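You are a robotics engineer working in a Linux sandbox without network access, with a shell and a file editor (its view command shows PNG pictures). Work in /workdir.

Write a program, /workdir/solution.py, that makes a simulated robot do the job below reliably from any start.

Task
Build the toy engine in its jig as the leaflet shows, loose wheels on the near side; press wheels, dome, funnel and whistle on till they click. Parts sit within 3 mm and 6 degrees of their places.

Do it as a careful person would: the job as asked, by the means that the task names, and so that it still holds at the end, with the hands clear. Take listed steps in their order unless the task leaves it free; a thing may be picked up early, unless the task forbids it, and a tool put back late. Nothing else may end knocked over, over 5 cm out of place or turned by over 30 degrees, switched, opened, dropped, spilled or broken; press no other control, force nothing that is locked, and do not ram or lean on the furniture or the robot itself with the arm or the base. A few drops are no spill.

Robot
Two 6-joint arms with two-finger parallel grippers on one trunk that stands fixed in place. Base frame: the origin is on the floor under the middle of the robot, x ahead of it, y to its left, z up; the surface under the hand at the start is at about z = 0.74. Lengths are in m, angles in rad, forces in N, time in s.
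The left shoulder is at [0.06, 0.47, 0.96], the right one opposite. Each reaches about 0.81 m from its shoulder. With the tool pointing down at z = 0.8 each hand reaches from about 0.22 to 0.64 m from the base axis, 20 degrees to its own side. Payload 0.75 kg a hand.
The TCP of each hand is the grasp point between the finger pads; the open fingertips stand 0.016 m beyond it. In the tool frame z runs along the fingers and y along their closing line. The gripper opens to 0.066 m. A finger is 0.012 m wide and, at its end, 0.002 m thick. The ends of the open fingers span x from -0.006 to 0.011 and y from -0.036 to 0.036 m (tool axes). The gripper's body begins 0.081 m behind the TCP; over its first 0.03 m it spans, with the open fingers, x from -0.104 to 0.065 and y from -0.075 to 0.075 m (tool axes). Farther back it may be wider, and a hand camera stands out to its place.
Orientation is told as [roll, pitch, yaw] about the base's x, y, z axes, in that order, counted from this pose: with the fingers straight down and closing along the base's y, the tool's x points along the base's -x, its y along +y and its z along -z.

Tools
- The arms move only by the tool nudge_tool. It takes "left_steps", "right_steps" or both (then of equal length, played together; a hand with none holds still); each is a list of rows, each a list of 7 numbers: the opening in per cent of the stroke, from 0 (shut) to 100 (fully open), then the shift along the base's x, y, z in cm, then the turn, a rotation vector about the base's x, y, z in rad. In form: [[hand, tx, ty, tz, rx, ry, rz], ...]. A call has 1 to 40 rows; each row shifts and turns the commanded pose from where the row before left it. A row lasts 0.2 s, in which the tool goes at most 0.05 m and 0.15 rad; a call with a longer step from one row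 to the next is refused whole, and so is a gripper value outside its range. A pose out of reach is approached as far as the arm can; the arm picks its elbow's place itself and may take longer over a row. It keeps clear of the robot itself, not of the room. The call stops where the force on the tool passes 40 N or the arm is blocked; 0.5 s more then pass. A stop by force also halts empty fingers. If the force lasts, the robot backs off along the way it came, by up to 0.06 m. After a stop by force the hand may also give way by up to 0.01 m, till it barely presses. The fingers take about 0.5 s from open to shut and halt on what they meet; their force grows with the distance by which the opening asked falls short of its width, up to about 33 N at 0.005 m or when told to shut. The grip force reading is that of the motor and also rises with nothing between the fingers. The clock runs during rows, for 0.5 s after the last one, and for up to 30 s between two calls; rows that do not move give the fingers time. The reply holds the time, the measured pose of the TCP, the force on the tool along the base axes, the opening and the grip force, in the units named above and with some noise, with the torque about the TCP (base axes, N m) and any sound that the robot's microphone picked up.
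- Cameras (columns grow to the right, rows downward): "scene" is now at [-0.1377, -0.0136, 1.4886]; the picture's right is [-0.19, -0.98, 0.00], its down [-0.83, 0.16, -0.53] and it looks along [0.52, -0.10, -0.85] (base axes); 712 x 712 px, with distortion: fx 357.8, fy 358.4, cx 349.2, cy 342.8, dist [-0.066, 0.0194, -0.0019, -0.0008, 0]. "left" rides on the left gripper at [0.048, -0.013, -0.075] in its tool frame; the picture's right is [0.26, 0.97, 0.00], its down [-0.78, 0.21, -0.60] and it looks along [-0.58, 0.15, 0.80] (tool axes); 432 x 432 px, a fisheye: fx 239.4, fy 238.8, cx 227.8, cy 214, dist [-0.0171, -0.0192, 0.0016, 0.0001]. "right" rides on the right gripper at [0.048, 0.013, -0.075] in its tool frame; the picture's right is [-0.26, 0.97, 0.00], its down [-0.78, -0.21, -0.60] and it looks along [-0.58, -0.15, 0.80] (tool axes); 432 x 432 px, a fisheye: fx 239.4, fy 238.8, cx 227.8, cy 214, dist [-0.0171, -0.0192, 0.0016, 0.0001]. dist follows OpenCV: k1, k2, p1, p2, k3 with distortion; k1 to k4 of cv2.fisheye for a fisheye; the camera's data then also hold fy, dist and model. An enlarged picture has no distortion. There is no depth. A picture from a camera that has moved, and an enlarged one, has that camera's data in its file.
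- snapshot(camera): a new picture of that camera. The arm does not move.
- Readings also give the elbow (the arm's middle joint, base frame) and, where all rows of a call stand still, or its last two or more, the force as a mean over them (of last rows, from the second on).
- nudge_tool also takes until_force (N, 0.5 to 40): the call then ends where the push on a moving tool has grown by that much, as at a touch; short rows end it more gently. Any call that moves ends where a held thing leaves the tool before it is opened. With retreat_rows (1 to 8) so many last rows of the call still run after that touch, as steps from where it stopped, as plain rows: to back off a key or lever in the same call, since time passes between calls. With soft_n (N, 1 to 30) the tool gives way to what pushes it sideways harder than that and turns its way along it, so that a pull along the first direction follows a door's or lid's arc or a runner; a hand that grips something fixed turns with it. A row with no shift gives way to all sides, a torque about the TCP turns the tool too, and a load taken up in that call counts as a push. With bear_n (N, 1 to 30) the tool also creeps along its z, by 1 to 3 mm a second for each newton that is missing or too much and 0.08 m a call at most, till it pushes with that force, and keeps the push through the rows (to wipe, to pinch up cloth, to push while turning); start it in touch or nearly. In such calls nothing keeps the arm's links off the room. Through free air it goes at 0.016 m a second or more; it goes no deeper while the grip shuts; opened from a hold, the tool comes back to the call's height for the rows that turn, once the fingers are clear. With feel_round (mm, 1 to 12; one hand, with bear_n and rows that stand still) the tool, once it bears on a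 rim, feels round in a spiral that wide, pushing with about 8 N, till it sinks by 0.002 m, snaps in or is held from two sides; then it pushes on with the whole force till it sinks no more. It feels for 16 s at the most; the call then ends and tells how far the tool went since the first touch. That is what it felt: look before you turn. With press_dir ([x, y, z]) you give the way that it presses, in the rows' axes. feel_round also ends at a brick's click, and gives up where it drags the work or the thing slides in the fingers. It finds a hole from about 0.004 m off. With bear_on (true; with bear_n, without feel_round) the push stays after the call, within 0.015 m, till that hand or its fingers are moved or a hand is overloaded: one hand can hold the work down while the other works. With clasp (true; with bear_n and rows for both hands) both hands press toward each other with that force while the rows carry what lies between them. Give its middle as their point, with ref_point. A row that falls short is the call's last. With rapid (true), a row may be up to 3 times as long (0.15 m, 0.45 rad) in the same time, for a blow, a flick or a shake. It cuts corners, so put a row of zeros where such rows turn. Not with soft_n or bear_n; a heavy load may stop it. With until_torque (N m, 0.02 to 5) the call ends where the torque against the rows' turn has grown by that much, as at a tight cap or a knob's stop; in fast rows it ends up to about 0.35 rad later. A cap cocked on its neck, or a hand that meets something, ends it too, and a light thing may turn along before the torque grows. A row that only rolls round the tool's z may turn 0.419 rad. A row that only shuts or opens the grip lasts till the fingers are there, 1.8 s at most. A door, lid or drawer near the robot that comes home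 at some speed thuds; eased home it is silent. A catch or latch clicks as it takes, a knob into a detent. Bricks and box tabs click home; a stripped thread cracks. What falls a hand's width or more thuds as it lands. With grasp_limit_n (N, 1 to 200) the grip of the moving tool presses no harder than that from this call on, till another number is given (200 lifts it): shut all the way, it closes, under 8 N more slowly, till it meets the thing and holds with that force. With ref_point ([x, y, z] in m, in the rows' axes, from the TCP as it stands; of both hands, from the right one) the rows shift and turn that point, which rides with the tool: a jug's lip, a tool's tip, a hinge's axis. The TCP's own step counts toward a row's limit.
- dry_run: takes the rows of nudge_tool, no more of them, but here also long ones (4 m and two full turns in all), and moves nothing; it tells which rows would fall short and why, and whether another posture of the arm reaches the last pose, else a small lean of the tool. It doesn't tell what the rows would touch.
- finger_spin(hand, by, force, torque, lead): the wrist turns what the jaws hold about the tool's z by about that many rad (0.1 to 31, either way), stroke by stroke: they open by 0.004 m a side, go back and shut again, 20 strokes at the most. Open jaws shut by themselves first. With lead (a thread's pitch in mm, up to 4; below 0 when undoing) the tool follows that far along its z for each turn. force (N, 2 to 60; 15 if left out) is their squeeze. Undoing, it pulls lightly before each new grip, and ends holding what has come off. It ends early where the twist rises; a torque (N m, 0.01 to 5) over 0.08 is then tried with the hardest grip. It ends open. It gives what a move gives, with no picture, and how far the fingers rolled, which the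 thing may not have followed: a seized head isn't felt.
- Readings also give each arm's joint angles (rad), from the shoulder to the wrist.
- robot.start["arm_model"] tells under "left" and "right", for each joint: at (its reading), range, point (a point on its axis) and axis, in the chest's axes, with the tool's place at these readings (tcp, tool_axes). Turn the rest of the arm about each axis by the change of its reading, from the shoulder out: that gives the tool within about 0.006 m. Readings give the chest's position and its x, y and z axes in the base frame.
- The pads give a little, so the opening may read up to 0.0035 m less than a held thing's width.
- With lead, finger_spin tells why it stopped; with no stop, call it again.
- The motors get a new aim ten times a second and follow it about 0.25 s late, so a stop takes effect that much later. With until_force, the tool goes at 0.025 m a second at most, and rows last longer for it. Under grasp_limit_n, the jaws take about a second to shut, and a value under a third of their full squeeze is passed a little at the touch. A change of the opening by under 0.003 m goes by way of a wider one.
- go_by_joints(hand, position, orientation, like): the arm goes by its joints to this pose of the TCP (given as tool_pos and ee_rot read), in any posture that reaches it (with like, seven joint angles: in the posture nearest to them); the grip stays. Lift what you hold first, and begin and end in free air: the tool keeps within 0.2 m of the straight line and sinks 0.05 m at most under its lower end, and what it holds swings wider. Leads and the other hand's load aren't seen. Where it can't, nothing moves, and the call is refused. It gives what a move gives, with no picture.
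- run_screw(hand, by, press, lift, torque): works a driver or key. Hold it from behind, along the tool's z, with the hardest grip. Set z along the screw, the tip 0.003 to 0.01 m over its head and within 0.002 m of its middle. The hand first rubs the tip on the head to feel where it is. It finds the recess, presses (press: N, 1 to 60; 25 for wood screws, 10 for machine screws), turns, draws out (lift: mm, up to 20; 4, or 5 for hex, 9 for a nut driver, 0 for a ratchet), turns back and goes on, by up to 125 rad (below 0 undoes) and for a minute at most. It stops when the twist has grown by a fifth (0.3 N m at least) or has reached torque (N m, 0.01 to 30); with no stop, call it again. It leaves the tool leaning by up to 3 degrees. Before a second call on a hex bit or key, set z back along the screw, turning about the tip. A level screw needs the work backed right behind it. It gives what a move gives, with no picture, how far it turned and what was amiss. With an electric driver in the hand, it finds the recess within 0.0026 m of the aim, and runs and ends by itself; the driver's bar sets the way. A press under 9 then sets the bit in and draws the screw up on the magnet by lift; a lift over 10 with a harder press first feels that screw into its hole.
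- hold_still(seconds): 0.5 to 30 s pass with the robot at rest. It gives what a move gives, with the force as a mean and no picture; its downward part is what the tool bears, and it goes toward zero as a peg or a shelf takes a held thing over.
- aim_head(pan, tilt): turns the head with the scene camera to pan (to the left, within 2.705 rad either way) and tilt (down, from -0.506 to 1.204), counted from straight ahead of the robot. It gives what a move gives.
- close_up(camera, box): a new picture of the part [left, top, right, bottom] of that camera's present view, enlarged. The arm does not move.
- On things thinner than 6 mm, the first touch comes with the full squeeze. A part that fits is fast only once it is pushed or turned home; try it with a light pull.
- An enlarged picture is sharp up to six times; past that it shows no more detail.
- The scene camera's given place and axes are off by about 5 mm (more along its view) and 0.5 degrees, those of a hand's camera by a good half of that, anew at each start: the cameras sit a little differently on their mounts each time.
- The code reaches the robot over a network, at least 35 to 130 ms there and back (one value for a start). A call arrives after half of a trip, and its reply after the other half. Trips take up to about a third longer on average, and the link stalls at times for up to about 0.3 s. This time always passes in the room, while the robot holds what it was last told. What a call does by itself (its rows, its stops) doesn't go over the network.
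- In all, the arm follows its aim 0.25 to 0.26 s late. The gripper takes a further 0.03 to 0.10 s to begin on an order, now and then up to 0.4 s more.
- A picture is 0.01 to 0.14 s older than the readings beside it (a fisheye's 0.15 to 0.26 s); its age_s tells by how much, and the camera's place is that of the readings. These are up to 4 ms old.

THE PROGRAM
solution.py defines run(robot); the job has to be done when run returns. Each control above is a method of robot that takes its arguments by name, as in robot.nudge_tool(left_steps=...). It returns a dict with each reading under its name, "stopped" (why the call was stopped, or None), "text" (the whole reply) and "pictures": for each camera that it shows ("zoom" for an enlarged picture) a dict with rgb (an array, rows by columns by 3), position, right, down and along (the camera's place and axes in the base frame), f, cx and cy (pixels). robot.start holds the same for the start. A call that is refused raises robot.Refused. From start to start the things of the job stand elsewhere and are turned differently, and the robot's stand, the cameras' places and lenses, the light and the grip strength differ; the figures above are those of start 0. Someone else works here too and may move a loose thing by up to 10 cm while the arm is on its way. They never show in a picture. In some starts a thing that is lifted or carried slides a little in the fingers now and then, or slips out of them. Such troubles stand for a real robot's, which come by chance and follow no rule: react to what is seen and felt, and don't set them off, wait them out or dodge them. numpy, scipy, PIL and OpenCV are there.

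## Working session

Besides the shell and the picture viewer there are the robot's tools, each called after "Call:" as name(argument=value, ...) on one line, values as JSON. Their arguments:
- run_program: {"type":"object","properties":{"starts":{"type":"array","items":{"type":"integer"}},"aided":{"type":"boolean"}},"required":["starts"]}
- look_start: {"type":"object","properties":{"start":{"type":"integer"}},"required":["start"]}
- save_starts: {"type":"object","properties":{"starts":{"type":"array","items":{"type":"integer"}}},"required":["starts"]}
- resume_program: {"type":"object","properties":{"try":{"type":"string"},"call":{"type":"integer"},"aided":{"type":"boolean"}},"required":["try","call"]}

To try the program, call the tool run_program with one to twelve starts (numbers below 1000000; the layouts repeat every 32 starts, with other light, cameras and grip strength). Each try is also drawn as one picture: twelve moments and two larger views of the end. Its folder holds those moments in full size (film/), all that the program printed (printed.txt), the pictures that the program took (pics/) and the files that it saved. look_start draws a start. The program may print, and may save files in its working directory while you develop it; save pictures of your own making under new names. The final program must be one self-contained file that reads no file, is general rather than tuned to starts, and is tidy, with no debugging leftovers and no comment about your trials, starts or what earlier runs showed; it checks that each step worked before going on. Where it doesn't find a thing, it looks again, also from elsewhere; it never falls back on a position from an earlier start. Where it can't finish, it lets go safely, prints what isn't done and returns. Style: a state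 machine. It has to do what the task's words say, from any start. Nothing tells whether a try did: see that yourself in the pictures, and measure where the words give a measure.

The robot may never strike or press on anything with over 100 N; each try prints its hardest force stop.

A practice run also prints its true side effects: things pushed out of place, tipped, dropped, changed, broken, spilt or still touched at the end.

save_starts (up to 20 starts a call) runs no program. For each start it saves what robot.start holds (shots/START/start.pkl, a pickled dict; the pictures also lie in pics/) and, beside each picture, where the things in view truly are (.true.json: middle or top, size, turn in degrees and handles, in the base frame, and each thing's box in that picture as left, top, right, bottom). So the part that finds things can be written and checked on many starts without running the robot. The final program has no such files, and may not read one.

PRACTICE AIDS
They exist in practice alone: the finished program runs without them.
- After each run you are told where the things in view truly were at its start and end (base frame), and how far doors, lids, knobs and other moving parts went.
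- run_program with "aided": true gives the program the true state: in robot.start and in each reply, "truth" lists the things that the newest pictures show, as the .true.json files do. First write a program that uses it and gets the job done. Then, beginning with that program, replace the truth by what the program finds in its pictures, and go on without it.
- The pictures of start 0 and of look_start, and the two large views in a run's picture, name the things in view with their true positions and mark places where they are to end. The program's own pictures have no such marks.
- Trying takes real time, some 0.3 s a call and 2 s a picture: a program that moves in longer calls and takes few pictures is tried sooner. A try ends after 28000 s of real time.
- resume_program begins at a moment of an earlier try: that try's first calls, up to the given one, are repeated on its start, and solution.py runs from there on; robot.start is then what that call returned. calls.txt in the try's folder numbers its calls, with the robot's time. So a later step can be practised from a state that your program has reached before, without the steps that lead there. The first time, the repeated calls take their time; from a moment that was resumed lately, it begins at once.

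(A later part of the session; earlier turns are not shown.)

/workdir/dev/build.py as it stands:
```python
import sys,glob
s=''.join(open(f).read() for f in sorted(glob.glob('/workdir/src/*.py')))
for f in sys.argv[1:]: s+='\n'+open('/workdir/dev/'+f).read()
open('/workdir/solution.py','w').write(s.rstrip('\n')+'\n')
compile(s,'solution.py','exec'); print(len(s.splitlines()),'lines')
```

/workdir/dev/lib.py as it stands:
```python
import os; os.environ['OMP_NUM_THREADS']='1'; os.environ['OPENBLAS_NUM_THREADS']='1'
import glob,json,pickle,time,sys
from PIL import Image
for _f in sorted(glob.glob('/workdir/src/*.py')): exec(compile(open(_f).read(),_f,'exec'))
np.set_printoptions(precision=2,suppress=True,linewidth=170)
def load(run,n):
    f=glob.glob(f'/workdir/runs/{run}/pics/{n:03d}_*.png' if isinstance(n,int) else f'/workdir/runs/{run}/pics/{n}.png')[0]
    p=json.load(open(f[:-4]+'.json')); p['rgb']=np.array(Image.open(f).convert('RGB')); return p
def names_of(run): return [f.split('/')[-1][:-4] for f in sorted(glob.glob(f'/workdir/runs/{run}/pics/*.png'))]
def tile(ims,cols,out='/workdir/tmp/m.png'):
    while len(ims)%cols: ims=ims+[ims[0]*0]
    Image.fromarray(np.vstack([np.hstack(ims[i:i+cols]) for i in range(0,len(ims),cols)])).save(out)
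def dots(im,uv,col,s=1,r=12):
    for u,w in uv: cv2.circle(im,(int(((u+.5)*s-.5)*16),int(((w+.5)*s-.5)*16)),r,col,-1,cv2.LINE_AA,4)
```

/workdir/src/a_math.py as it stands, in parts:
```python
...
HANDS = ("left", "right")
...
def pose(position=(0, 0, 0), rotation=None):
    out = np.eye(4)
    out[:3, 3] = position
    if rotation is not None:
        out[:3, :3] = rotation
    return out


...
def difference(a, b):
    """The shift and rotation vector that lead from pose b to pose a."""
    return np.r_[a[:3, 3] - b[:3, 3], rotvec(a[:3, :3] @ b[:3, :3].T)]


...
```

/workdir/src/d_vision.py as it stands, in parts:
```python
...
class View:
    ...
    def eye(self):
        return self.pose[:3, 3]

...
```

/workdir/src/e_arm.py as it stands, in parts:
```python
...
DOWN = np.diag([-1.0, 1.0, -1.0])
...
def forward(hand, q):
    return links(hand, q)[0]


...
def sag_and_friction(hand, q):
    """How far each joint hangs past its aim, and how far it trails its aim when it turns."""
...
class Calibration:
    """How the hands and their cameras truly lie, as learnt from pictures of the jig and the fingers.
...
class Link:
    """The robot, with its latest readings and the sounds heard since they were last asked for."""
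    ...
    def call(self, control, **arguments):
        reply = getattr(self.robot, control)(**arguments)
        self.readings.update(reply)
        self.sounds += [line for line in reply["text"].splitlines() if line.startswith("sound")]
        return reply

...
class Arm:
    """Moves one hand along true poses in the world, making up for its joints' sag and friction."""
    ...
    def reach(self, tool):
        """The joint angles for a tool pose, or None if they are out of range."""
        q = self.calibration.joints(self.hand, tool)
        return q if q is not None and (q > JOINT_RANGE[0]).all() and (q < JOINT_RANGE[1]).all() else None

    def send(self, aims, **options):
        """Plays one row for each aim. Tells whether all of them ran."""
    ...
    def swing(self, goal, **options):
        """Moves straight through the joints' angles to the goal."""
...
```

```bash
cd /workdir && cat runs/008*/o.txt
```

```text
left [-0.1 -1.3 -3.3  3.   3.  -0. ]
right [ 1.3  -0.5  -1.6   5.    2.    1.99]
wig 0 swing [-1.08  2.72 -1.5  -1.21 -2.11 -4.22] [0.54 0.34 1.41 0.27 1.08 0.36]
   settle [ 0.72 -0.78  0.5   2.32  6.08 -5.51]
   settle [-0.68  1.52  2.    1.15 -8.99  6.14]
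   settle [-0.68  0.22 -0.3  -2.41  1.83  2.6 ]
   settle [ 0.52  0.42 -0.9   3.4   4.14 -3.33]
   down [ 0.12 -0.98  0.   -4.37  1.73 -1.75]
   down [-0.38  0.62 -1.1   4.83 -4.8  -3.14]
   down [-0.28 -0.48 -2.5  -4.54  4.71  6.25]
   down [-0.58  0.22 -0.1   0.44  3.99 -1.86]
   down [-0.18  1.72  1.5   2.88 -4.9   1.5 ]
   down [-0.28  0.32  0.1   1.53  2.04  3.31]
   long [ 0.42 -1.78 -2.8  -1.57  4.88 -2.22]
   still [ 0.52 -1.98 -3.3  -1.58  4.88 -1.22]
wig 0 swing [-0.65  0.25  0.2  -6.36 -3.2   3.56] [ 0.63  0.84  0.49 -0.08  1.88  0.25]
   settle [-0.75  0.45 -0.8  -3.55 -2.16  1.41]
   settle [ 2.45  0.25 -2.9   9.58  2.65 -0.25]
   settle [ 0.05 -0.75  3.1   0.89 -2.66  1.22]
   settle [ -1.15   0.25 -10.2   -7.66   9.13  -3.56]
   down [-0.05  0.35 -3.8  -5.79  9.8  -1.67]
   down [ 0.35  0.05  0.5   2.07 -0.1   0.13]
   down [ 0.15 -0.15  1.2   2.07 -0.1   0.13]
   down [ 0.45 -0.25 -0.4  -5.18 -0.63  1.47]
   down [ 0.15  0.35  0.6   4.89  0.93 -2.01]
   down [ 0.25 -0.05  0.1   1.39  1.78 -1.87]
   long [ 0.85  0.55 -0.1  -4.49 -2.5   0.46]
   still [ 0.75  0.55  0.2  -3.8  -4.38  0.46]
wig 0 swing [-0.92 -0.08 -2.7  -5.81  6.4   0.71] [0.67 0.86 0.46 0.11 1.89 1.13]
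   settle [  1.68   1.12  12.5   16.73 -23.43  -2.15]
   settle [ 1.08  1.62 -3.1   0.53  3.56 -2.16]
   settle [ 0.88 -0.88 -4.4  -8.27  0.94 -1.31]
   settle [-0.62 -0.68  0.7  -1.11 -0.09  0.84]
   down [-0.32 -0.08 -1.4  -0.29  1.73 -2.16]
   down [ 0.78 -0.48 -0.6   0.61  1.33 -1.28]
   down [ 0.58 -0.58  0.2  -1.02 -2.32  2.72]
   down [-1.02  0.62 -1.3  -0.2  -0.5   2.72]
   down [ 0.38 -0.78 -2.6  -0.87  5.28 -1.91]
   down [-0.92 -1.58 -1.1  -1.11 -0.09  2.84]
   long [-1.22  1.02 -2.3  -5.82  6.39  3.71]
   still [-1.12  1.12 -2.3  -5.82  6.39  3.71]
wig 0 swing [-0.61 -0.19  0.8   7.98 -1.55  2.38] [ 0.81  0.54  1.02 -0.06  1.44  0.3 ]
   settle [-0.11  0.11 -1.    0.23  2.11  3.63]
   settle [ 0.99  0.31  2.5   2.91 -6.71 -7.66]
   settle [-2.41 -1.29 -3.2  -5.16 11.7  -1.37]
   settle [-0.01  0.31 -0.4   1.22  0.38  6.63]
   down [ 1.19 -0.59 -0.1  -3.47 -3.41 -3.25]
   down [-0.41  0.41 -0.1   2.94  1.34 -0.07]
   down [ 0.39  0.01 -0.4  -5.06  1.41  3.91]
   down [ 0.19  0.71 -1.6  -0.75  3.86 -0.37]
   down [ 0.89 -0.59  1.5  -1.62 -4.67 -1.1 ]
   down [ 0.19  1.31 -0.2   6.25 -2.53 -1.92]
   long [-0.91 -0.49 -1.9  -4.33  4.13  5.2 ]
   still [-1.01 -0.59 -2.4  -4.33  4.13  5.2 ]
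wig 0.012 swing [ 0.42  1.72 -0.2   2.69 -5.2   2.62] [ 0.82  0.08  1.81 -0.56  1.24  0.79]
   settle [-0.18 -2.18  0.8   0.74  1.52 -6.38]
   settle [-0.28  0.02 -0.8  -3.23 -1.72 -0.06]
   settle [ 0.92  0.52  1.    6.02 -3.2  -0.03]
   settle [ 0.22 -1.08  0.1  -5.6  -0.33  0.28]
   down [-0.58  0.82 -0.5   4.08  3.53 -0.05]
   down [-1.08 -0.78 -0.9  -5.6  -0.33  1.28]
   down [-0.28  0.72  0.3   1.85 -2.32 -1.38]
   down [ 0.92 -0.38 -0.9  -2.33 -1.45 -0.72]
   down [-0.28  0.22 -0.5   4.36  2.56 -4.05]
   down [-0.28  0.72 -1.3  -1.93  3.87  6.95]
   long [-0.38 -0.88 -0.6   2.39 -4.25 -6.38]
   still [-0.48 -0.98 -0.9   2.4  -4.25 -5.38]
wig 0.012 swing [ 0.18  0.21  0.2  -1.92  0.03 -4.34] [ 0.69  0.66  0.89 -0.43  1.85  1.66]
   settle [-0.12  0.51  0.5   2.23  2.83 -4.34]
   settle [ 0.98 -1.19  1.9  -1.04 -4.83  2.81]
   settle [-0.82 -0.69  0.1  -2.3   4.14  0.94]
   settle [ 0.18  2.21 -1.    7.93 -2.04  0.07]
   down [ 0.38 -0.79  1.9  -2.05 -3.34  3.95]
   down [-0.12 -0.29 -2.1  -0.33  6.58  2.52]
   down [-0.62 -0.09  2.7   2.27 -2.59  0.8 ]
   down [-0.72  2.01 -2.   -3.83  6.37  2.66]
   down [ 0.08  0.91  0.7   3.74  0.59 -0.06]
   down [-0.22 -1.19  0.1   3.96 -6.9  -2.05]
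   long [ 0.08  0.01 -7.2  -3.82  6.38  0.66]
   still [-0.02  0.01 -7.4  -4.84  7.87 -0.2 ]
wig 0.012 swing [-0.88  1.7   0.4   5.51 -0.24  0.57] [ 0.93  0.44  1.19 -0.14  1.52  1.33]
   settle [ 2.12 -1.5   0.9  -2.28 -3.51 -4.25]
   settle [-1.28  0.2   0.1   0.39  2.95 -0.24]
   settle [ 0.32  0.7  -0.7   1.76 -4.1  -1.69]
   settle [ 0.82 -0.5  -1.1  -4.2   4.84  1.08]
   down [-0.28  0.5  -0.1  -4.11 -2.77  1.48]
   down [-0.48 -0.4   0.4   6.65  2.53 -1.44]
   down [ 0.02 -0.6  -2.6  -6.47 -0.71  1.06]
   down [ 0.22  0.9   0.5   0.7  -1.5   2.03]
   down [-0.18 -0.3   1.6   0.7  -1.5  -0.97]
   down [-0.68  0.6   0.3   0.92  1.65  3.89]
   long [ 0.62 -0.9  -0.4   1.46  0.35  2.03]
   still [ 0.62 -1.   -0.8   1.84  1.28  2.03]
wig 0.012 swing [ 0.6  -0.23 -1.6   3.1   5.54 -3.09] [ 0.39  0.61  0.91  0.05  1.75 -1.03]
   settle [-1.3   0.37  3.6  -0.97 -9.03 -2.71]
   settle [ 0.4  -0.53  0.3  -2.98  5.39 -1.08]
   settle [-0.7   1.07  1.5   1.99 -2.37  1.11]
   settle [ 1.9  -2.13 -1.2   0.   -2.1  -2.89]
   down [-1.3   1.77  0.    2.98 -2.52 -0.89]
   down [ 1.4  -1.43 -6.   -5.25 10.75 -2.24]
   down [-0.3   0.97  2.6   1.99 -2.38 -0.89]
   down [ 1.   -1.33 -1.8  -1.97 -1.82 -0.89]
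   down [-1.    1.17  0.9  -1.28  3.13  0.98]
   down [-0.1   0.57  1.3   2.26 -0.4  -4.94]
   long [ 0.4  -2.33 -3.   -1.56  1.15  3.03]
   still [ 0.4  -2.43 -3.3  -1.56  1.15  3.03]
```

```bash
cd /workdir && cat > dev/e6.py <<'E'
import pickle
np.set_printoptions(precision=1,suppress=True,linewidth=170)
def run(robot):
    link=Link(robot); cal=Calibration(np.array([.48,0,.78])); arms={h:Arm(link,h,cal) for h in HANDS}
    log=[]
    for h,k in (('left',1),('right',-1)):
        a=arms[h]; T=pose([.25,k*.55,1.12],DOWN); a.swing(a.reach(T))
    a=arms['right']
    def rec(tag): log.append((tag,a.aim.copy(),a.q,link.readings['clock'],np.array(link.readings['right_joint angles']),np.array(link.readings['right_force'])))
    for q0 in (np.array([0.54,0.34,1.41,0.27,1.08,0.36]),np.array([0.7,0.66,0.89,-0.43,1.85,1.0])):
        for mode in ('none','j6','back'):
            a.swing(q0); d=np.array([1,1,-1,1,1,-1.]); f=sag_and_friction('right',q0)[1]
            a.send([a.aim+d*0.03]); rec(mode+'0')
            for i in range(16):
                g=a.aim+d*0.0004
                a.send({'none':[g],'j6':[g-np.eye(6)[5]*d*0.03,g],'back':[g-d*f,g]}[mode]); rec(mode)
        # reversal curves
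        a.swing(q0); a.send([a.aim+d*0.03]); rec('rev0')
        for s in (-1,1):
            for i in range(20): a.send([a.aim+s*d*0.002]); rec('rev')
        # dither
        for rep in range(4):
            a.swing(q0+np.random.randn(6)*0.05); a.swing(q0); c=q0-sag_and_friction('right',q0)[0]
            aims=[]
            for j,amp in enumerate(np.linspace(1.5,0.6,8)): aims+=[c+(-1)**(j+rep)*d*f*amp]*2
            a.send(aims+[c]); rec('dith')
    pickle.dump(log,open('log.pkl','wb'))
E
python3 dev/build.py e6.py
```

```text
880 lines
```

Call:
run_program(starts=[0], aided=true)

```text
start 0: the program ran to its end; ended at 255 s after 218 calls; force stops 0; side effects: none; picture: runs/009_start0/film.png
truly, at the start (base frame, m): wheeled axle middle [0.33, 0.175, 0.773], turned 126.0 degrees; walnut keeper middle [0.328, 0.112, 0.749], turned 113.0 degrees; wheeled axle middle [0.679, 0.133, 0.773], turned 136.0 degrees; walnut keeper middle [0.465, -0.011, 0.749], turned -7.0 degrees; wheeled axle middle [0.462, 0.298, 0.773], turned -92.0 degrees; walnut keeper middle [0.376, -0.132, 0.749], turned 131.0 degrees; yellow buffer beam middle [0.377, -0.068, 0.75], turned 43.0 degrees; yellow buffer beam middle [0.39, 0.045, 0.75], turned 83.0 degrees; walnut footplate middle [0.632, -0.193, 0.745], turned -82.0 degrees; green boiler middle [0.649, -0.425, 0.762], turned 168.0 degrees; black smokebox middle [0.55, -0.584, 0.762], turned 65.0 degrees; blue cab middle [0.379, -0.497, 0.773], turned 81.0 degrees; white cab roof middle [0.382, -0.269, 0.745], turned 114.0 degrees; loose red wheel middle [0.569, -0.018, 0.746], turned 91.0 degrees; loose red wheel middle [0.428, 0.121, 0.746], turned 128.0 degrees; loose red wheel middle [0.596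, 0.125, 0.746], turned -84.0 degrees
truly, at the end (base frame, m): wheeled axle middle [0.33, 0.175, 0.773], turned 126.0 degrees; walnut keeper middle [0.328, 0.112, 0.749], turned 113.0 degrees; wheeled axle middle [0.679, 0.133, 0.773], turned 136.0 degrees; walnut keeper middle [0.465, -0.011, 0.749], turned -7.0 degrees; wheeled axle middle [0.462, 0.298, 0.773], turned -92.0 degrees; walnut keeper middle [0.376, -0.132, 0.749], turned 131.0 degrees; yellow buffer beam middle [0.377, -0.068, 0.75], turned 43.0 degrees; yellow buffer beam middle [0.39, 0.045, 0.75], turned 83.0 degrees; walnut footplate middle [0.632, -0.193, 0.745], turned -82.0 degrees; green boiler middle [0.649, -0.425, 0.762], turned 168.0 degrees; black smokebox middle [0.55, -0.584, 0.762], turned 65.0 degrees; blue cab middle [0.379, -0.497, 0.773], turned 81.0 degrees; white cab roof middle [0.382, -0.269, 0.745], turned 114.0 degrees; loose red wheel middle [0.569, -0.018, 0.746], turned 91.0 degrees; loose red wheel middle [0.428, 0.121, 0.746], turned 128.0 degrees; loose red wheel middle [0.596, 0.125, 0.746], turned -84.0 degrees
```

```bash
cd /workdir && cat > dev/an6.py <<'E'
exec(open('/workdir/dev/lib.py').read())
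np.set_printoptions(precision=1,suppress=True,linewidth=200)
log=pickle.load(open(sorted(glob.glob('/workdir/runs/009*'))[0]+'/log.pkl','rb'))
import itertools
for tag,g in itertools.groupby(log,key=lambda r:r[0].rstrip('0')):
    g=list(g); E=np.array([r[2]-r[1] for r in g])*1e3; Q=np.array([r[2]-g[0][2] for r in g])*1e3
    print(tag)
    if tag=='dith': print(E); continue
    for j in range(6): print(' j',j,'e0 %.1f'%E[0,j],' '.join('%.1f'%v for v in Q[1:,j]))
E
python3 dev/an6.py
```

```text
none
 j 0 e0 -0.6 0.0 0.1 0.0 -0.5 0.8 1.3 1.5 1.6 1.6 1.7 1.7 1.9 3.3 3.4 3.3 3.6
 j 1 e0 4.4 2.1 2.6 3.2 2.9 3.2 3.3 5.9 6.0 5.9 6.4 6.3 6.6 7.4 7.6 7.9 7.9
 j 2 e0 14.4 -4.0 -4.8 -6.7 -6.1 -6.8 -7.0 -7.3 -7.9 -8.1 -8.8 -9.1 -9.1 -10.4 -10.7 -11.2 -10.8
 j 3 e0 -4.1 0.3 0.3 0.1 2.4 2.5 2.4 6.9 6.8 6.8 6.7 6.7 6.6 6.7 6.7 6.7 6.6
 j 4 e0 0.6 2.4 2.6 3.9 3.1 3.7 3.7 4.0 4.3 4.6 4.9 5.2 4.9 5.5 5.6 5.8 5.3
 j 5 e0 4.1 -1.5 -1.3 -1.0 -2.6 -3.2 -2.6 -9.0 -8.6 -8.5 -8.4 -8.3 -8.2 -8.7 -8.4 -8.5 -8.3
j6
 j 0 e0 4.7 -2.7 -2.3 -2.8 -2.7 -2.9 -2.6 -2.5 -2.5 -2.9 -2.7 -2.5 -1.9 -0.7 -0.7 -0.3 -1.1
 j 1 e0 2.7 2.7 2.7 2.7 2.9 6.6 10.9 12.4 11.2 12.2 11.4 12.7 11.8 11.6 13.7 12.7 13.5
 j 2 e0 14.4 0.7 0.3 0.3 -0.1 -1.8 -11.2 -14.6 -11.9 -13.2 -11.6 -13.7 -12.5 -11.8 -14.7 -12.7 -12.8
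 j 3 e0 -4.6 7.4 6.7 8.3 7.9 9.9 9.4 7.8 6.9 11.1 10.5 9.2 11.3 8.7 12.0 14.3 12.7
 j 4 e0 1.6 0.9 0.6 0.0 -0.6 -1.1 6.3 5.8 1.2 3.9 2.5 5.9 3.0 3.4 5.9 9.8 4.6
 j 5 e0 5.5 -11.1 -8.5 -6.6 -6.5 -12.7 -6.7 -4.3 -6.6 -11.7 -9.7 -8.9 -7.9 -9.8 -12.1 -13.0 -14.1
back
 j 0 e0 1.7 -1.6 -1.5 -2.0 -1.4 -2.1 -1.2 2.2 2.5 1.7 0.7 1.2 0.7 1.3 1.2 1.1 0.9
 j 1 e0 3.7 5.1 5.7 4.4 4.3 4.7 4.9 4.9 6.1 5.8 7.8 9.1 9.7 9.1 10.5 11.2 12.6
 j 2 e0 16.9 -5.7 -7.1 -1.8 -1.6 -2.4 -3.9 -7.1 -7.5 -2.6 -5.7 -8.2 -8.7 -6.6 -9.9 -11.4 -14.6
 j 3 e0 -5.6 7.6 5.4 6.3 5.8 7.9 6.0 5.7 8.5 10.3 9.8 6.0 10.0 10.7 10.4 10.3 10.8
 j 4 e0 -2.6 2.4 4.8 -3.5 0.9 5.1 8.4 4.8 5.1 -0.9 4.4 3.1 3.9 3.4 5.4 6.1 8.5
 j 5 e0 5.9 -7.6 -3.8 -5.4 -10.3 -13.3 -10.6 -7.5 -7.9 -7.1 -13.5 -11.1 -12.7 -13.5 -12.9 -12.7 -14.5
rev
 j 0 e0 0.7 0.5 -1.7 -3.5 -5.4 -6.0 -9.6 -11.3 -16.8 -17.2 -18.2 -20.8 -22.8 -25.3 -27.8 -27.9 -29.7 -34.7 -34.5 -38.2 -38.5 -39.7 -39.9 -38.5 -38.0 -30.2 -29.4 -26.5 -25.0 -21.4 -20.8 -19.0 -17.0 -16.6 -14.1 -13.9 -9.2 -9.1 -7.6 -4.3 -3.5
 j 1 e0 2.8 2.2 2.7 2.8 2.5 2.8 2.7 2.9 3.4 1.7 1.6 2.0 1.2 1.4 0.3 -1.6 -1.0 -2.5 -6.6 -7.1 -10.6 -10.2 -10.5 -11.0 -11.8 -12.2 -11.9 -12.3 -12.3 -12.2 -12.2 -12.5 -12.3 -11.4 -10.2 -6.8 -7.6 -6.2 -1.9 -1.5 -1.7
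 j 2 e0 26.8 -6.4 -6.4 -6.6 -6.3 -6.8 -6.7 -7.3 -8.0 0.1 0.3 -0.4 3.8 8.0 8.3 9.3 8.0 11.7 17.9 18.9 21.8 20.6 20.6 21.2 22.2 14.7 14.7 13.4 11.5 9.5 1.0 2.2 0.5 0.4 -1.1 -1.6 -0.3 -1.5 -8.7 -9.3 -9.0
 j 3 e0 -3.3 -0.4 -0.1 -0.2 -7.1 -7.3 -7.8 -8.2 -8.1 -13.7 -13.3 -17.0 -19.3 -18.8 -19.1 -24.4 -24.9 -25.3 -30.0 -28.3 -32.9 -32.6 -32.6 -27.7 -25.0 -32.5 -23.9 -25.5 -23.9 -25.4 -19.7 -19.6 -19.8 -13.8 -15.8 -8.1 -6.7 -6.3 -6.0 -2.6 -0.8
 j 4 e0 -11.9 7.4 1.7 1.7 1.9 2.0 1.5 1.6 1.9 -7.2 -7.0 -6.1 -9.1 -12.3 -11.7 -15.5 -15.2 -17.8 -23.8 -25.3 -28.2 -27.1 -26.8 -21.9 -22.4 -17.9 -17.5 -15.7 -13.0 -11.6 0.2 -0.6 0.8 -1.2 1.1 1.2 1.3 2.0 10.8 10.2 10.9
 j 5 e0 8.4 -4.4 -5.7 -5.4 2.4 2.9 4.4 6.0 5.5 7.4 6.3 9.4 11.4 13.2 13.9 18.5 20.0 21.5 25.7 26.0 29.5 28.4 28.3 26.5 23.8 28.2 20.9 22.9 21.6 22.0 20.9 20.5 20.9 16.5 19.6 11.1 5.1 5.4 4.5 2.5 0.9
dith
[[-1.5 21.8  4.5 -0.3  3.1  3.2]
 [ 3.1 16.4  3.3 -3.3  8.9  3.3]
 [-1.5 19.3  7.4 -4.   0.3 -0.6]
 [-2.1 15.8 18.  -0.  -2.3 -8.2]]
none
 j 0 e0 0.1 0.5 0.5 0.7 0.7 2.3 2.4 2.5 2.6 2.1 2.3 2.2 2.2 2.3 2.2 5.0 6.5
 j 1 e0 12.3 0.7 1.1 0.7 0.7 2.4 2.0 2.4 2.0 1.8 2.1 2.8 2.8 3.6 3.1 3.9 3.8
 j 2 e0 3.0 -1.2 -1.8 -1.1 -0.8 -2.6 -1.9 -2.2 -1.2 -2.7 -3.4 -4.1 -3.8 -7.2 -6.7 -8.7 -7.7
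 j 3 e0 -2.1 0.1 0.8 0.9 0.9 4.7 4.8 4.8 4.9 5.5 5.5 5.8 5.9 6.1 6.7 6.8 5.6
 j 4 e0 0.4 0.7 1.3 1.1 0.8 3.3 3.1 3.1 2.6 7.4 7.7 8.9 8.6 11.8 10.9 12.3 12.9
 j 5 e0 -0.9 0.3 0.0 0.3 0.4 -1.1 -0.9 -0.7 -0.3 -0.4 -0.4 -3.0 -2.9 -2.0 -1.8 -1.6 -2.0
j6
 j 0 e0 -1.1 0.3 0.7 0.9 0.8 0.7 1.8 1.9 2.4 3.2 4.9 5.3 5.4 5.4 4.9 5.5 5.7
 j 1 e0 7.4 5.5 3.4 6.3 4.0 3.8 3.0 3.8 4.5 4.0 4.5 5.6 7.4 8.1 8.7 9.2 10.2
 j 2 e0 13.0 -9.9 -6.1 -10.0 1.2 -4.1 -2.8 -3.6 -4.7 -3.8 -1.5 -6.3 -10.2 -10.7 -11.4 -11.9 -13.5
 j 3 e0 -1.5 3.8 5.5 4.5 6.8 7.5 6.1 8.3 7.7 7.5 7.1 8.1 9.7 9.7 10.4 9.7 10.2
 j 4 e0 -2.1 5.9 2.6 6.5 -0.1 5.5 2.2 2.5 3.8 3.0 2.7 6.9 9.6 9.5 9.2 9.7 11.0
 j 5 e0 -1.4 4.3 3.6 2.7 3.5 -0.2 3.2 3.1 3.2 2.3 4.6 2.3 -1.0 -1.0 -4.7 -0.9 1.1
back
 j 0 e0 1.5 -1.5 -1.6 -1.9 -2.1 -1.4 -1.2 0.3 0.9 0.6 1.0 0.9 1.3 3.9 4.2 3.5 5.3
 j 1 e0 9.3 0.5 1.2 1.3 -0.1 0.6 2.6 2.5 2.5 3.2 2.5 2.9 4.6 7.7 7.3 6.5 7.0
 j 2 e0 12.1 -1.3 4.2 3.8 8.1 6.4 2.8 5.2 7.0 4.0 10.7 10.0 -2.8 -2.3 4.1 2.9 -0.4
 j 3 e0 0.0 1.9 5.4 3.9 4.8 4.4 9.9 7.0 6.2 6.7 7.2 7.5 6.4 7.0 8.5 9.2 9.2
 j 4 e0 -4.2 1.6 0.1 0.7 -4.5 -4.4 -1.2 -2.3 -2.1 -2.1 -5.3 -2.4 4.4 2.9 -1.4 4.0 5.0
 j 5 e0 2.9 -2.4 -1.2 -1.6 -2.2 0.5 1.4 -0.4 0.6 -1.3 1.0 0.1 -3.2 0.6 -5.6 -5.0 -2.7
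rev
 j 0 e0 2.6 -1.0 -2.8 -3.5 -5.7 -10.6 -12.5 -15.5 -17.3 -20.0 -20.5 -21.3 -23.8 -27.2 -27.5 -30.0 -30.7 -30.7 -32.3 -37.0 -37.5 -37.1 -37.0 -36.7 -36.6 -36.0 -34.0 -32.3 -28.9 -25.5 -24.1 -23.0 -19.4 -19.2 -16.1 -15.1 -12.9 -10.8 -8.2 -5.7 -5.6
 j 1 e0 7.5 -0.4 0.9 -0.4 2.3 0.7 0.1 0.9 0.1 0.3 -0.0 1.0 -1.1 -4.7 -4.5 -10.9 -12.3 -12.5 -12.7 -14.8 -14.8 -17.7 -17.1 -17.3 -18.7 -19.4 -16.9 -17.4 -20.0 -19.0 -18.5 -17.8 -19.8 -17.3 -16.4 -15.5 -11.5 -9.8 -5.0 -4.6 -5.9
 j 2 e0 18.9 -4.0 -6.1 -6.0 -3.5 6.4 7.1 5.5 13.3 23.8 24.4 21.5 24.4 30.9 29.9 37.5 38.8 38.9 38.5 38.5 38.8 43.4 43.3 40.7 41.2 40.5 36.0 34.3 33.5 31.6 30.2 29.0 32.3 18.1 16.7 18.5 13.2 10.4 3.4 3.1 5.3
 j 3 e0 2.6 1.0 -0.2 -1.3 -2.2 -4.0 -6.0 -9.1 -8.4 -11.1 -14.9 -18.3 -20.2 -19.5 -24.5 -23.7 -26.8 -30.8 -31.4 -32.8 -35.9 -36.4 -37.4 -34.0 -33.0 -28.9 -26.4 -26.4 -23.4 -22.9 -22.7 -18.6 -19.0 -14.5 -13.4 -10.9 -9.0 -8.8 -5.7 -4.5 -3.2
 j 4 e0 -9.3 -0.4 2.0 2.4 -5.4 -10.4 -11.6 -10.6 -13.4 -23.1 -23.9 -21.4 -23.8 -31.6 -31.2 -35.7 -37.4 -37.2 -36.5 -41.1 -40.4 -44.2 -42.8 -35.6 -36.4 -35.9 -32.9 -34.2 -28.9 -27.9 -26.4 -26.8 -28.2 -19.0 -18.3 -18.6 -13.6 -12.2 -3.5 -3.2 -5.6
 j 5 e0 10.4 -4.0 -4.5 -5.5 -0.5 0.4 2.2 0.9 3.1 9.4 12.8 13.4 12.8 18.1 19.2 24.3 25.5 26.9 28.1 29.3 31.3 35.2 35.2 32.7 32.7 28.1 24.4 25.0 18.8 17.6 18.5 13.9 15.3 13.5 11.0 5.0 3.5 4.2 -5.7 -7.4 -6.6
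dith
[[ -5.7  24.5  -1.4   1.3  -2.5  -2.8]
 [  1.5  21.7  17.2   1.2  -4.8   6.9]
 [ -2.5  24.    5.9   1.4   0.1  -2.8]
 [ -1.9  23.3  13.3   2.8 -13.8   1.5]]
```

```bash
cd /workdir && cat > dev/an6.py <<'E'
exec(open('/workdir/dev/lib.py').read())
np.set_printoptions(precision=1,suppress=True,linewidth=200)
log=pickle.load(open(sorted(glob.glob('/workdir/runs/009*'))[0]+'/log.pkl','rb'))
import itertools
n=0
for tag,g in itertools.groupby(log,key=lambda r:r[0].rstrip('0')):
    g=list(g); n+=1
    if n not in (1,2,8): continue
    print(tag)
    for r in g: print('%.1f'%r[3],difference(forward('right',r[2]),forward('right',g[0][2]))*1e3, (r[4][[0,1,3,4,5,6]]-g[0][4][[0,1,3,4,5,6]])*1e3, (r[4][[0,1,3,4,5,6]]-r[2])*1e3,r[5])
E
python3 dev/an6.py
```

```text
none
12.8 [0. 0. 0. 0. 0. 0.] [0. 0. 0. 0. 0. 0.] [-0.6  0.  -1.7  0.4  2.5 -2.6] [-5.7 -3.9 -1.5]
13.6 [ 0.4  0.4  0.2 -0.   0.   2. ] [ 0.  4. -4.  0.  2.  0.] [-0.7  1.9 -1.7  0.1  2.2 -1.1] [-6.2 -4.4 -2.5]
14.5 [ 0.5  0.5  0.2  0.  -0.   2. ] [ 0.  4. -5.  0.  2.  0.] [-0.7  1.4 -2.   0.1  1.9 -1.2] [-6.7 -3.7 -0.6]
15.3 [ 0.7  0.6  0.5 -0.  -0.   2. ] [ 0.  4. -5.  0.  2.  0.] [-0.7  0.8 -0.1  0.3  0.6 -1.6] [-4.4 -4.4 -0.3]
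16.2 [0.7 0.7 0.6 2.  0.2 2.3] [ 0.  4. -5.  0.  2.  0.] [-0.1  1.1 -0.7 -2.   1.5  0.1] [-4.6 -3.2 -0.5]
17.0 [0.3 1.3 0.7 2.  0.2 4.3] [ 2.  4. -7.  0.  2.  0.] [ 0.6  0.9 -1.9 -2.2  0.8  0.6] [-4.1 -1.6 -0.4]
17.9 [0.2 1.5 0.7 2.  0.2 4.3] [ 2.  4. -7.  2.  2.  0.] [ 0.1  0.8 -1.8 -0.   0.9  0.1] [-3.4 -3.2  0.1]
18.7 [-0.2  2.3 -0.3  3.7  2.4  9.6] [ 2.  7. -7.  5.  2. -7.] [-0.1  1.2 -1.4 -1.5  0.5 -0.6] [-6.4 -4.4 -1.5]
19.6 [-0.2  2.4 -0.2  3.7  2.4  9.6] [ 2.  7. -7.  5.  2. -7.] [-0.3  1.1 -0.9 -1.4  0.2 -0.9] [-4.4 -2.9 -1.6]
20.4 [-0.2  2.4 -0.1  3.7  2.4  9.6] [ 2.  7. -7.  7.  2. -7.] [-0.3  1.1 -0.6  0.6 -0.1 -1. ] [-5.  -2.7 -2.2]
21.2 [-0.1  2.5 -0.1  3.7  2.4  9.6] [ 2.  7. -9.  7.  2. -7.] [-0.3  0.7 -1.9  0.7 -0.3 -1.2] [-4.1 -2.7 -0.9]
22.1 [-0.1  2.5  0.   3.7  2.4  9.6] [ 2.  7. -9.  7.  2. -7.] [-0.3  0.7 -1.7  0.7 -0.6 -1.3] [-1.6 -1.2  0.7]
22.9 [-0.1  2.6 -0.1  3.7  2.4  9.6] [ 2.  7. -9.  7.  2. -7.] [-0.5  0.5 -1.6  0.7 -0.4 -1.4] [-1.7 -0.7 -0.2]
23.8 [-0.4  3.3 -0.1  3.7  2.4 11.6] [ 3.  7. -9.  7.  2. -7.] [-0.9 -0.4 -0.3  0.6 -1.  -0.9] [-4.3 -2.2  0. ]
24.6 [-0.4  3.4 -0.1  3.7  2.4 11.6] [ 3.  9. -9.  7.  2. -7.] [-1.1  1.4 -0.   0.7 -1.  -1.1] [-2.9 -2.2 -0.6]
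25.4 [-0.3  3.4 -0.1  3.7  2.4 11.6] [ 3.  9. -9.  7.  2. -7.] [-1.   1.2  0.4  0.7 -1.2 -1.1] [-0.1  0.6  1.9]
26.3 [-0.4  3.5 -0.2  3.7  2.4 11.6] [ 3.  9. -9.  7.  2. -7.] [-1.3  1.2  0.   0.7 -0.8 -1.3] [-1.2 -0.7  1.2]
j6
29.0 [0. 0. 0. 0. 0. 0.] [0. 0. 0. 0. 0. 0.] [-0.3 -0.1 -0.5 -0.9  0.6 -0.4] [-7.2 -3.8 -1.6]
30.3 [-0.  -0.1 -1.3  2.6  3.3  6.5] [-2.  5. -2.  7.  2. -9.] [ 0.3  2.2 -3.2 -1.3  1.7  1.7] [-5.1 -3.5 -1.3]
31.4 [ 0.1 -0.  -1.2  2.6  3.3  4.5] [-2.  5. -2.  9.  2. -9.] [ 0.   2.2 -2.8  1.5  2.  -0.9] [-5.  -2.2 -0.9]
32.4 [ 0.2  0.1 -1.1  4.5  4.5  1.9] [-2.  5. -4.  9.  2. -6.] [ 0.5  2.2 -4.8 -0.2  2.6  0.2] [-5.4 -4.5 -1.3]
33.4 [ 0.4  0.2 -1.   4.6  3.5  1.9] [-2.  7. -4.  9.  0. -6.] [ 0.3  4.  -4.4  0.2  1.2  0.1] [-4.3 -3.2 -0.4]
34.5 [ 0.8  0.7 -2.2  4.6  3.5  6.9] [ -2.   9.  -4.  11.   0. -13.] [ 0.6  2.3 -2.7  0.3  1.6 -0.7] [-4.9 -2.7 -0.2]
35.5 [ 1.4  1.4 -1.5  4.2  7.5  3.8] [ -2.  14. -14.  11.   7.  -6.] [ 0.3  3.  -3.3  0.7  1.2  0.3] [-5.1 -4.  -1.3]
36.5 [ 2.3  1.7 -1.1  4.4  5.5  1.9] [ -2.  14. -14.   9.   4.  -4.] [ 0.2  1.5  0.1  0.3 -1.3 -0.1] [-1.5 -1.8  0.2]
37.6 [ 2.6  1.6 -1.2  4.8  1.5  2.9] [ -2.  14. -16.   7.   4.  -7.] [ 0.1  2.7 -4.6 -0.8  3.3 -0.8] [1.2 0.8 1.5]
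38.6 [ 2.2  2.  -1.2  6.5  3.7  7.2] [ -2.  14. -14.  11.   4. -11.] [ 0.6  1.7 -1.3 -1.   0.7  0.3] [-3.5 -1.4 -0.4]
39.6 [ 2.1  1.9 -1.3  6.5  3.7  5.2] [ -2.  14. -16.  11.   5.  -9.] [ 0.4  2.5 -4.9 -0.4  3.1  0.3] [-2.8 -1.4  0.1]
40.7 [ 2.   1.8 -1.5  4.4  5.5  5.9] [ -2.  14. -16.  11.   7.  -7.] [ 0.2  1.2 -2.8  0.9  1.7  1.5] [-3.9 -1.6 -0.2]
41.7 [ 1.9  2.4 -1.2  7.4  4.8  4.4] [ -2.  14. -16.  12.   4.  -7.] [-0.4  2.1 -4.  -0.2  1.6  0.5] [ 0.9 -0.5  0.9]
42.8 [ 1.5  2.4 -1.5  4.6  3.5  7.9] [  0.  14. -16.   9.   5. -11.] [ 0.4  2.3 -4.7 -0.6  2.2 -1.6] [-1.3 -1.7  0.4]
43.8 [ 1.4  3.1 -1.5  6.3  5.7 10.2] [  0.  16. -16.  12.   5. -13.] [ 0.3  2.2 -1.8 -0.9 -0.3 -1.3] [-2.8 -0.8 -0.7]
44.9 [ 0.   3.  -1.8  5.8 10.7 12.2] [  0.  16. -14.  16.  11. -14.] [ 0.   3.2 -1.8  0.8  1.8 -1.4] [-4.9 -2.9 -1.5]
45.9 [ 1.3  2.9 -2.   6.3  5.7 11.2] [  0.  16. -14.  12.   5. -13.] [ 0.7  2.4 -1.7 -1.6  1.   0.7] [-0.9  0.6 -0.6]
back
171.5 [0. 0. 0. 0. 0. 0.] [0. 0. 0. 0. 0. 0.] [ 0.8  2.9 -3.8 -0.3  0.3  0.6] [-7.9 -5.3 -3.2]
172.6 [ 0.1 -0.4  0.   0.8  2.9  0. ] [-2.  0.  0.  2.  2. -4.] [ 0.4  2.4 -2.5 -0.2  0.6 -1. ] [-3.2 -3.8 -1. ]
173.6 [-0.7 -0.4 -2.   0.3  8.2 -0.4] [-2.  0.  7.  7.  0. -4.] [ 0.4  1.7 -1.   1.4  0.1 -2.1] [ 0.8 -0.6 -0.6]
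174.7 [-0.5 -0.7 -1.8 -0.9  7.5 -0.6] [-2.  0.  7.  4.  0. -2.] [ 0.7  1.6 -0.6 -0.2 -0.4  0.2] [0.6 0.4 1.4]
175.7 [-0.3 -0.6 -2.5  0.9  7.   1.8] [-2.  0.  9.  4. -3. -2.] [ 0.9  3.  -2.8 -1.1  1.8  0.8] [4.6 4.  2. ]
176.8 [-0.2 -0.2 -2.4  1.4  4.8  0. ] [-2.  0.  9.  6. -3.  0.] [ 0.3  2.3 -1.2  1.3  1.7  0.1] [3.5 2.6 2.5]
177.8 [-0.9  0.7 -2.7  4.6  9.1 -1.6] [-2.  1.  4.  9.  0.  0.] [ 0.   1.3 -2.5 -1.2  1.4 -0.8] [0.8 1.5 1.3]
178.9 [-1.1  0.8 -3.1  1.5  8.9  1.8] [ 0.  1.  7.  7. -2.  0.] [ 0.5  1.4 -2.  -0.3  0.6  1. ] [-3.8 -3.6 -2. ]
179.9 [-1.4  0.7 -3.5 -0.4  9.5  1.4] [ 0.  1.  9.  7. -2.  0.] [-0.1  1.4 -1.7  0.5  0.4  0.1] [-4.2 -2.9 -1.5]
181.0 [-1.   1.  -3.1  1.5  8.9  2.8] [ 0.  1.  5.  7. -2. -4.] [ 0.2  0.7 -2.7 -0.   0.4 -2.1] [-0.3 -1.1  0.2]
182.1 [-1.5  0.8 -4.6 -0.1 10.4  2.4] [ 0.  1. 11.  7. -3. -2.] [-0.2  1.4 -3.5 -0.4  2.6 -2.3] [4.7 4.3 2.2]
183.2 [-1.9  0.6 -4.5 -1.5 12.9  2.1] [ 0.  1. 11.  7. -2. -2.] [-0.1  1.  -2.7 -0.8  0.6 -1.5] [-2.9 -3.  -0.3]
184.3 [-1.3  1.3 -1.8  0.8 10.2  2.6] [ 0.  3. -2.  7.  4. -5.] [-0.4  1.3 -3.   0.3 -0.1 -1.2] [-7.5 -6.9 -2.5]
185.4 [-1.8  2.6 -3.5 -0.1 10.4  2.4] [ 3.  7. -2.  7.  4. -2.] [-0.1  2.2 -3.5 -0.3  1.3 -2. ] [4.4 3.1 2.5]
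186.5 [-2.2  2.7 -5.2 -0.8 15.8 10.1] [ 3.  7.  4. 11.  0. -7.] [-0.4  2.6 -3.9  2.3  1.6 -0.7] [5.5 5.5 2.4]
187.6 [-2.8  2.  -4.3 -2.1 18.2  6.7] [ 2.  7.  2. 11.  5. -9.] [-0.7  3.4 -4.7  1.6  1.2 -3.3] [-4.6 -4.6 -2.3]
188.6 [-3.   3.  -3.7 -0.7 15.8  6.1] [ 5.  7.  0. 11.  7. -4.] [ 0.6  2.9 -3.4  1.5  2.3 -0.6] [2.  1.9 1.7]
```

```bash
cd /workdir && cat > dev/e7.py <<'E'
import pickle
np.set_printoptions(precision=1,suppress=True,linewidth=170)
def rpy(R):
    m=R@DOWN; return [float(np.arctan2(m[2,1],m[2,2])),float(-np.arcsin(m[2,0])),float(np.arctan2(m[1,0],m[0,0]))]
def run(robot):
    link=Link(robot); cal=Calibration(np.array([.48,0,.78])); arms={h:Arm(link,h,cal) for h in HANDS}
    log=[]
    for h,k in (('left',1),('right',-1)):
        a=arms[h]; T=pose([.25,k*.55,1.12],DOWN); a.swing(a.reach(T))
    a=arms['right']
    def rec(tag): log.append((tag,a.aim.copy(),a.q,link.readings['clock'],np.array(link.readings['right_joint angles']),np.array(link.readings['right_force']),np.array(link.readings['right_ft_torque'])))
    def go(g):
        T=forward('right',g); r=link.call('go_by_joints',hand='right',position=T[:3,3].tolist(),orientation=rpy(T[:3,:3]),like=np.insert(g,2,0).tolist()); a.aim=g
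        return r
    for q0 in (np.array([0.54,0.34,1.41,0.27,1.08,0.36]),np.array([0.7,0.66,0.89,-0.43,1.85,1.0])):
        a.swing(q0); d=np.array([1,1,-1,1,1,-1.])
        r=go(a.aim+d*0.03); rec('ramp0')
        for i in range(14): r=go(a.aim+d*0.0005); rec('ramp')
        for s in (-1,1):
            for i in range(20): go(a.aim+s*d*0.002); rec('rev')
    print(r['text'][:300])
    pickle.dump(log,open('log.pkl','wb'))
E
python3 dev/build.py e7.py
```

```text
875 lines
```

Call:
run_program(starts=[0], aided=true)

```text
start 0: the program ran to its end; ended at 109 s after 114 calls; force stops 0; side effects: none; picture: runs/010_start0/film.png
truly, at the start (base frame, m): wheeled axle middle [0.33, 0.175, 0.773], turned 126.0 degrees; walnut keeper middle [0.328, 0.112, 0.749], turned 113.0 degrees; wheeled axle middle [0.679, 0.133, 0.773], turned 136.0 degrees; walnut keeper middle [0.465, -0.011, 0.749], turned -7.0 degrees; wheeled axle middle [0.462, 0.298, 0.773], turned -92.0 degrees; walnut keeper middle [0.376, -0.132, 0.749], turned 131.0 degrees; yellow buffer beam middle [0.377, -0.068, 0.75], turned 43.0 degrees; yellow buffer beam middle [0.39, 0.045, 0.75], turned 83.0 degrees; walnut footplate middle [0.632, -0.193, 0.745], turned -82.0 degrees; green boiler middle [0.649, -0.425, 0.762], turned 168.0 degrees; black smokebox middle [0.55, -0.584, 0.762], turned 65.0 degrees; blue cab middle [0.379, -0.497, 0.773], turned 81.0 degrees; white cab roof middle [0.382, -0.269, 0.745], turned 114.0 degrees; loose red wheel middle [0.569, -0.018, 0.746], turned 91.0 degrees; loose red wheel middle [0.428, 0.121, 0.746], turned 128.0 degrees; loose red wheel middle [0.596, 0.125, 0.746], turned -84.0 degrees
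truly, at the end (base frame, m): wheeled axle middle [0.33, 0.175, 0.773], turned 126.0 degrees; walnut keeper middle [0.328, 0.112, 0.749], turned 113.0 degrees; wheeled axle middle [0.679, 0.133, 0.773], turned 136.0 degrees; walnut keeper middle [0.465, -0.011, 0.749], turned -7.0 degrees; wheeled axle middle [0.462, 0.298, 0.773], turned -92.0 degrees; walnut keeper middle [0.376, -0.132, 0.749], turned 131.0 degrees; yellow buffer beam middle [0.377, -0.068, 0.75], turned 43.0 degrees; yellow buffer beam middle [0.39, 0.045, 0.75], turned 83.0 degrees; walnut footplate middle [0.632, -0.193, 0.745], turned -82.0 degrees; green boiler middle [0.649, -0.425, 0.762], turned 168.0 degrees; black smokebox middle [0.55, -0.584, 0.762], turned 65.0 degrees; blue cab middle [0.379, -0.497, 0.773], turned 81.0 degrees; white cab roof middle [0.382, -0.269, 0.745], turned 114.0 degrees; loose red wheel middle [0.569, -0.018, 0.746], turned 91.0 degrees; loose red wheel middle [0.428, 0.121, 0.746], turned 128.0 degrees; loose red wheel middle [0.596, 0.125, 0.746], turned -84.0 degrees
clock: 74.7
left_tool_pos: [0.2474, 0.5486, 1.1159]
left_ee_rot: [0.004, 0.007, 0.002]
left_force: [0.0, -0.5, 0.1]
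left_ft_torque: [0.02, 0.0, 0.02]
left_finger_gap: 0.0657
left_gripper_force: 0.1
left_joint angles: [-0.391, -0.49, 0.0, 1.85, -0.007, 1.789, -0.391]
left_elbow: [-0.0218, 0.4364, 1.2
```

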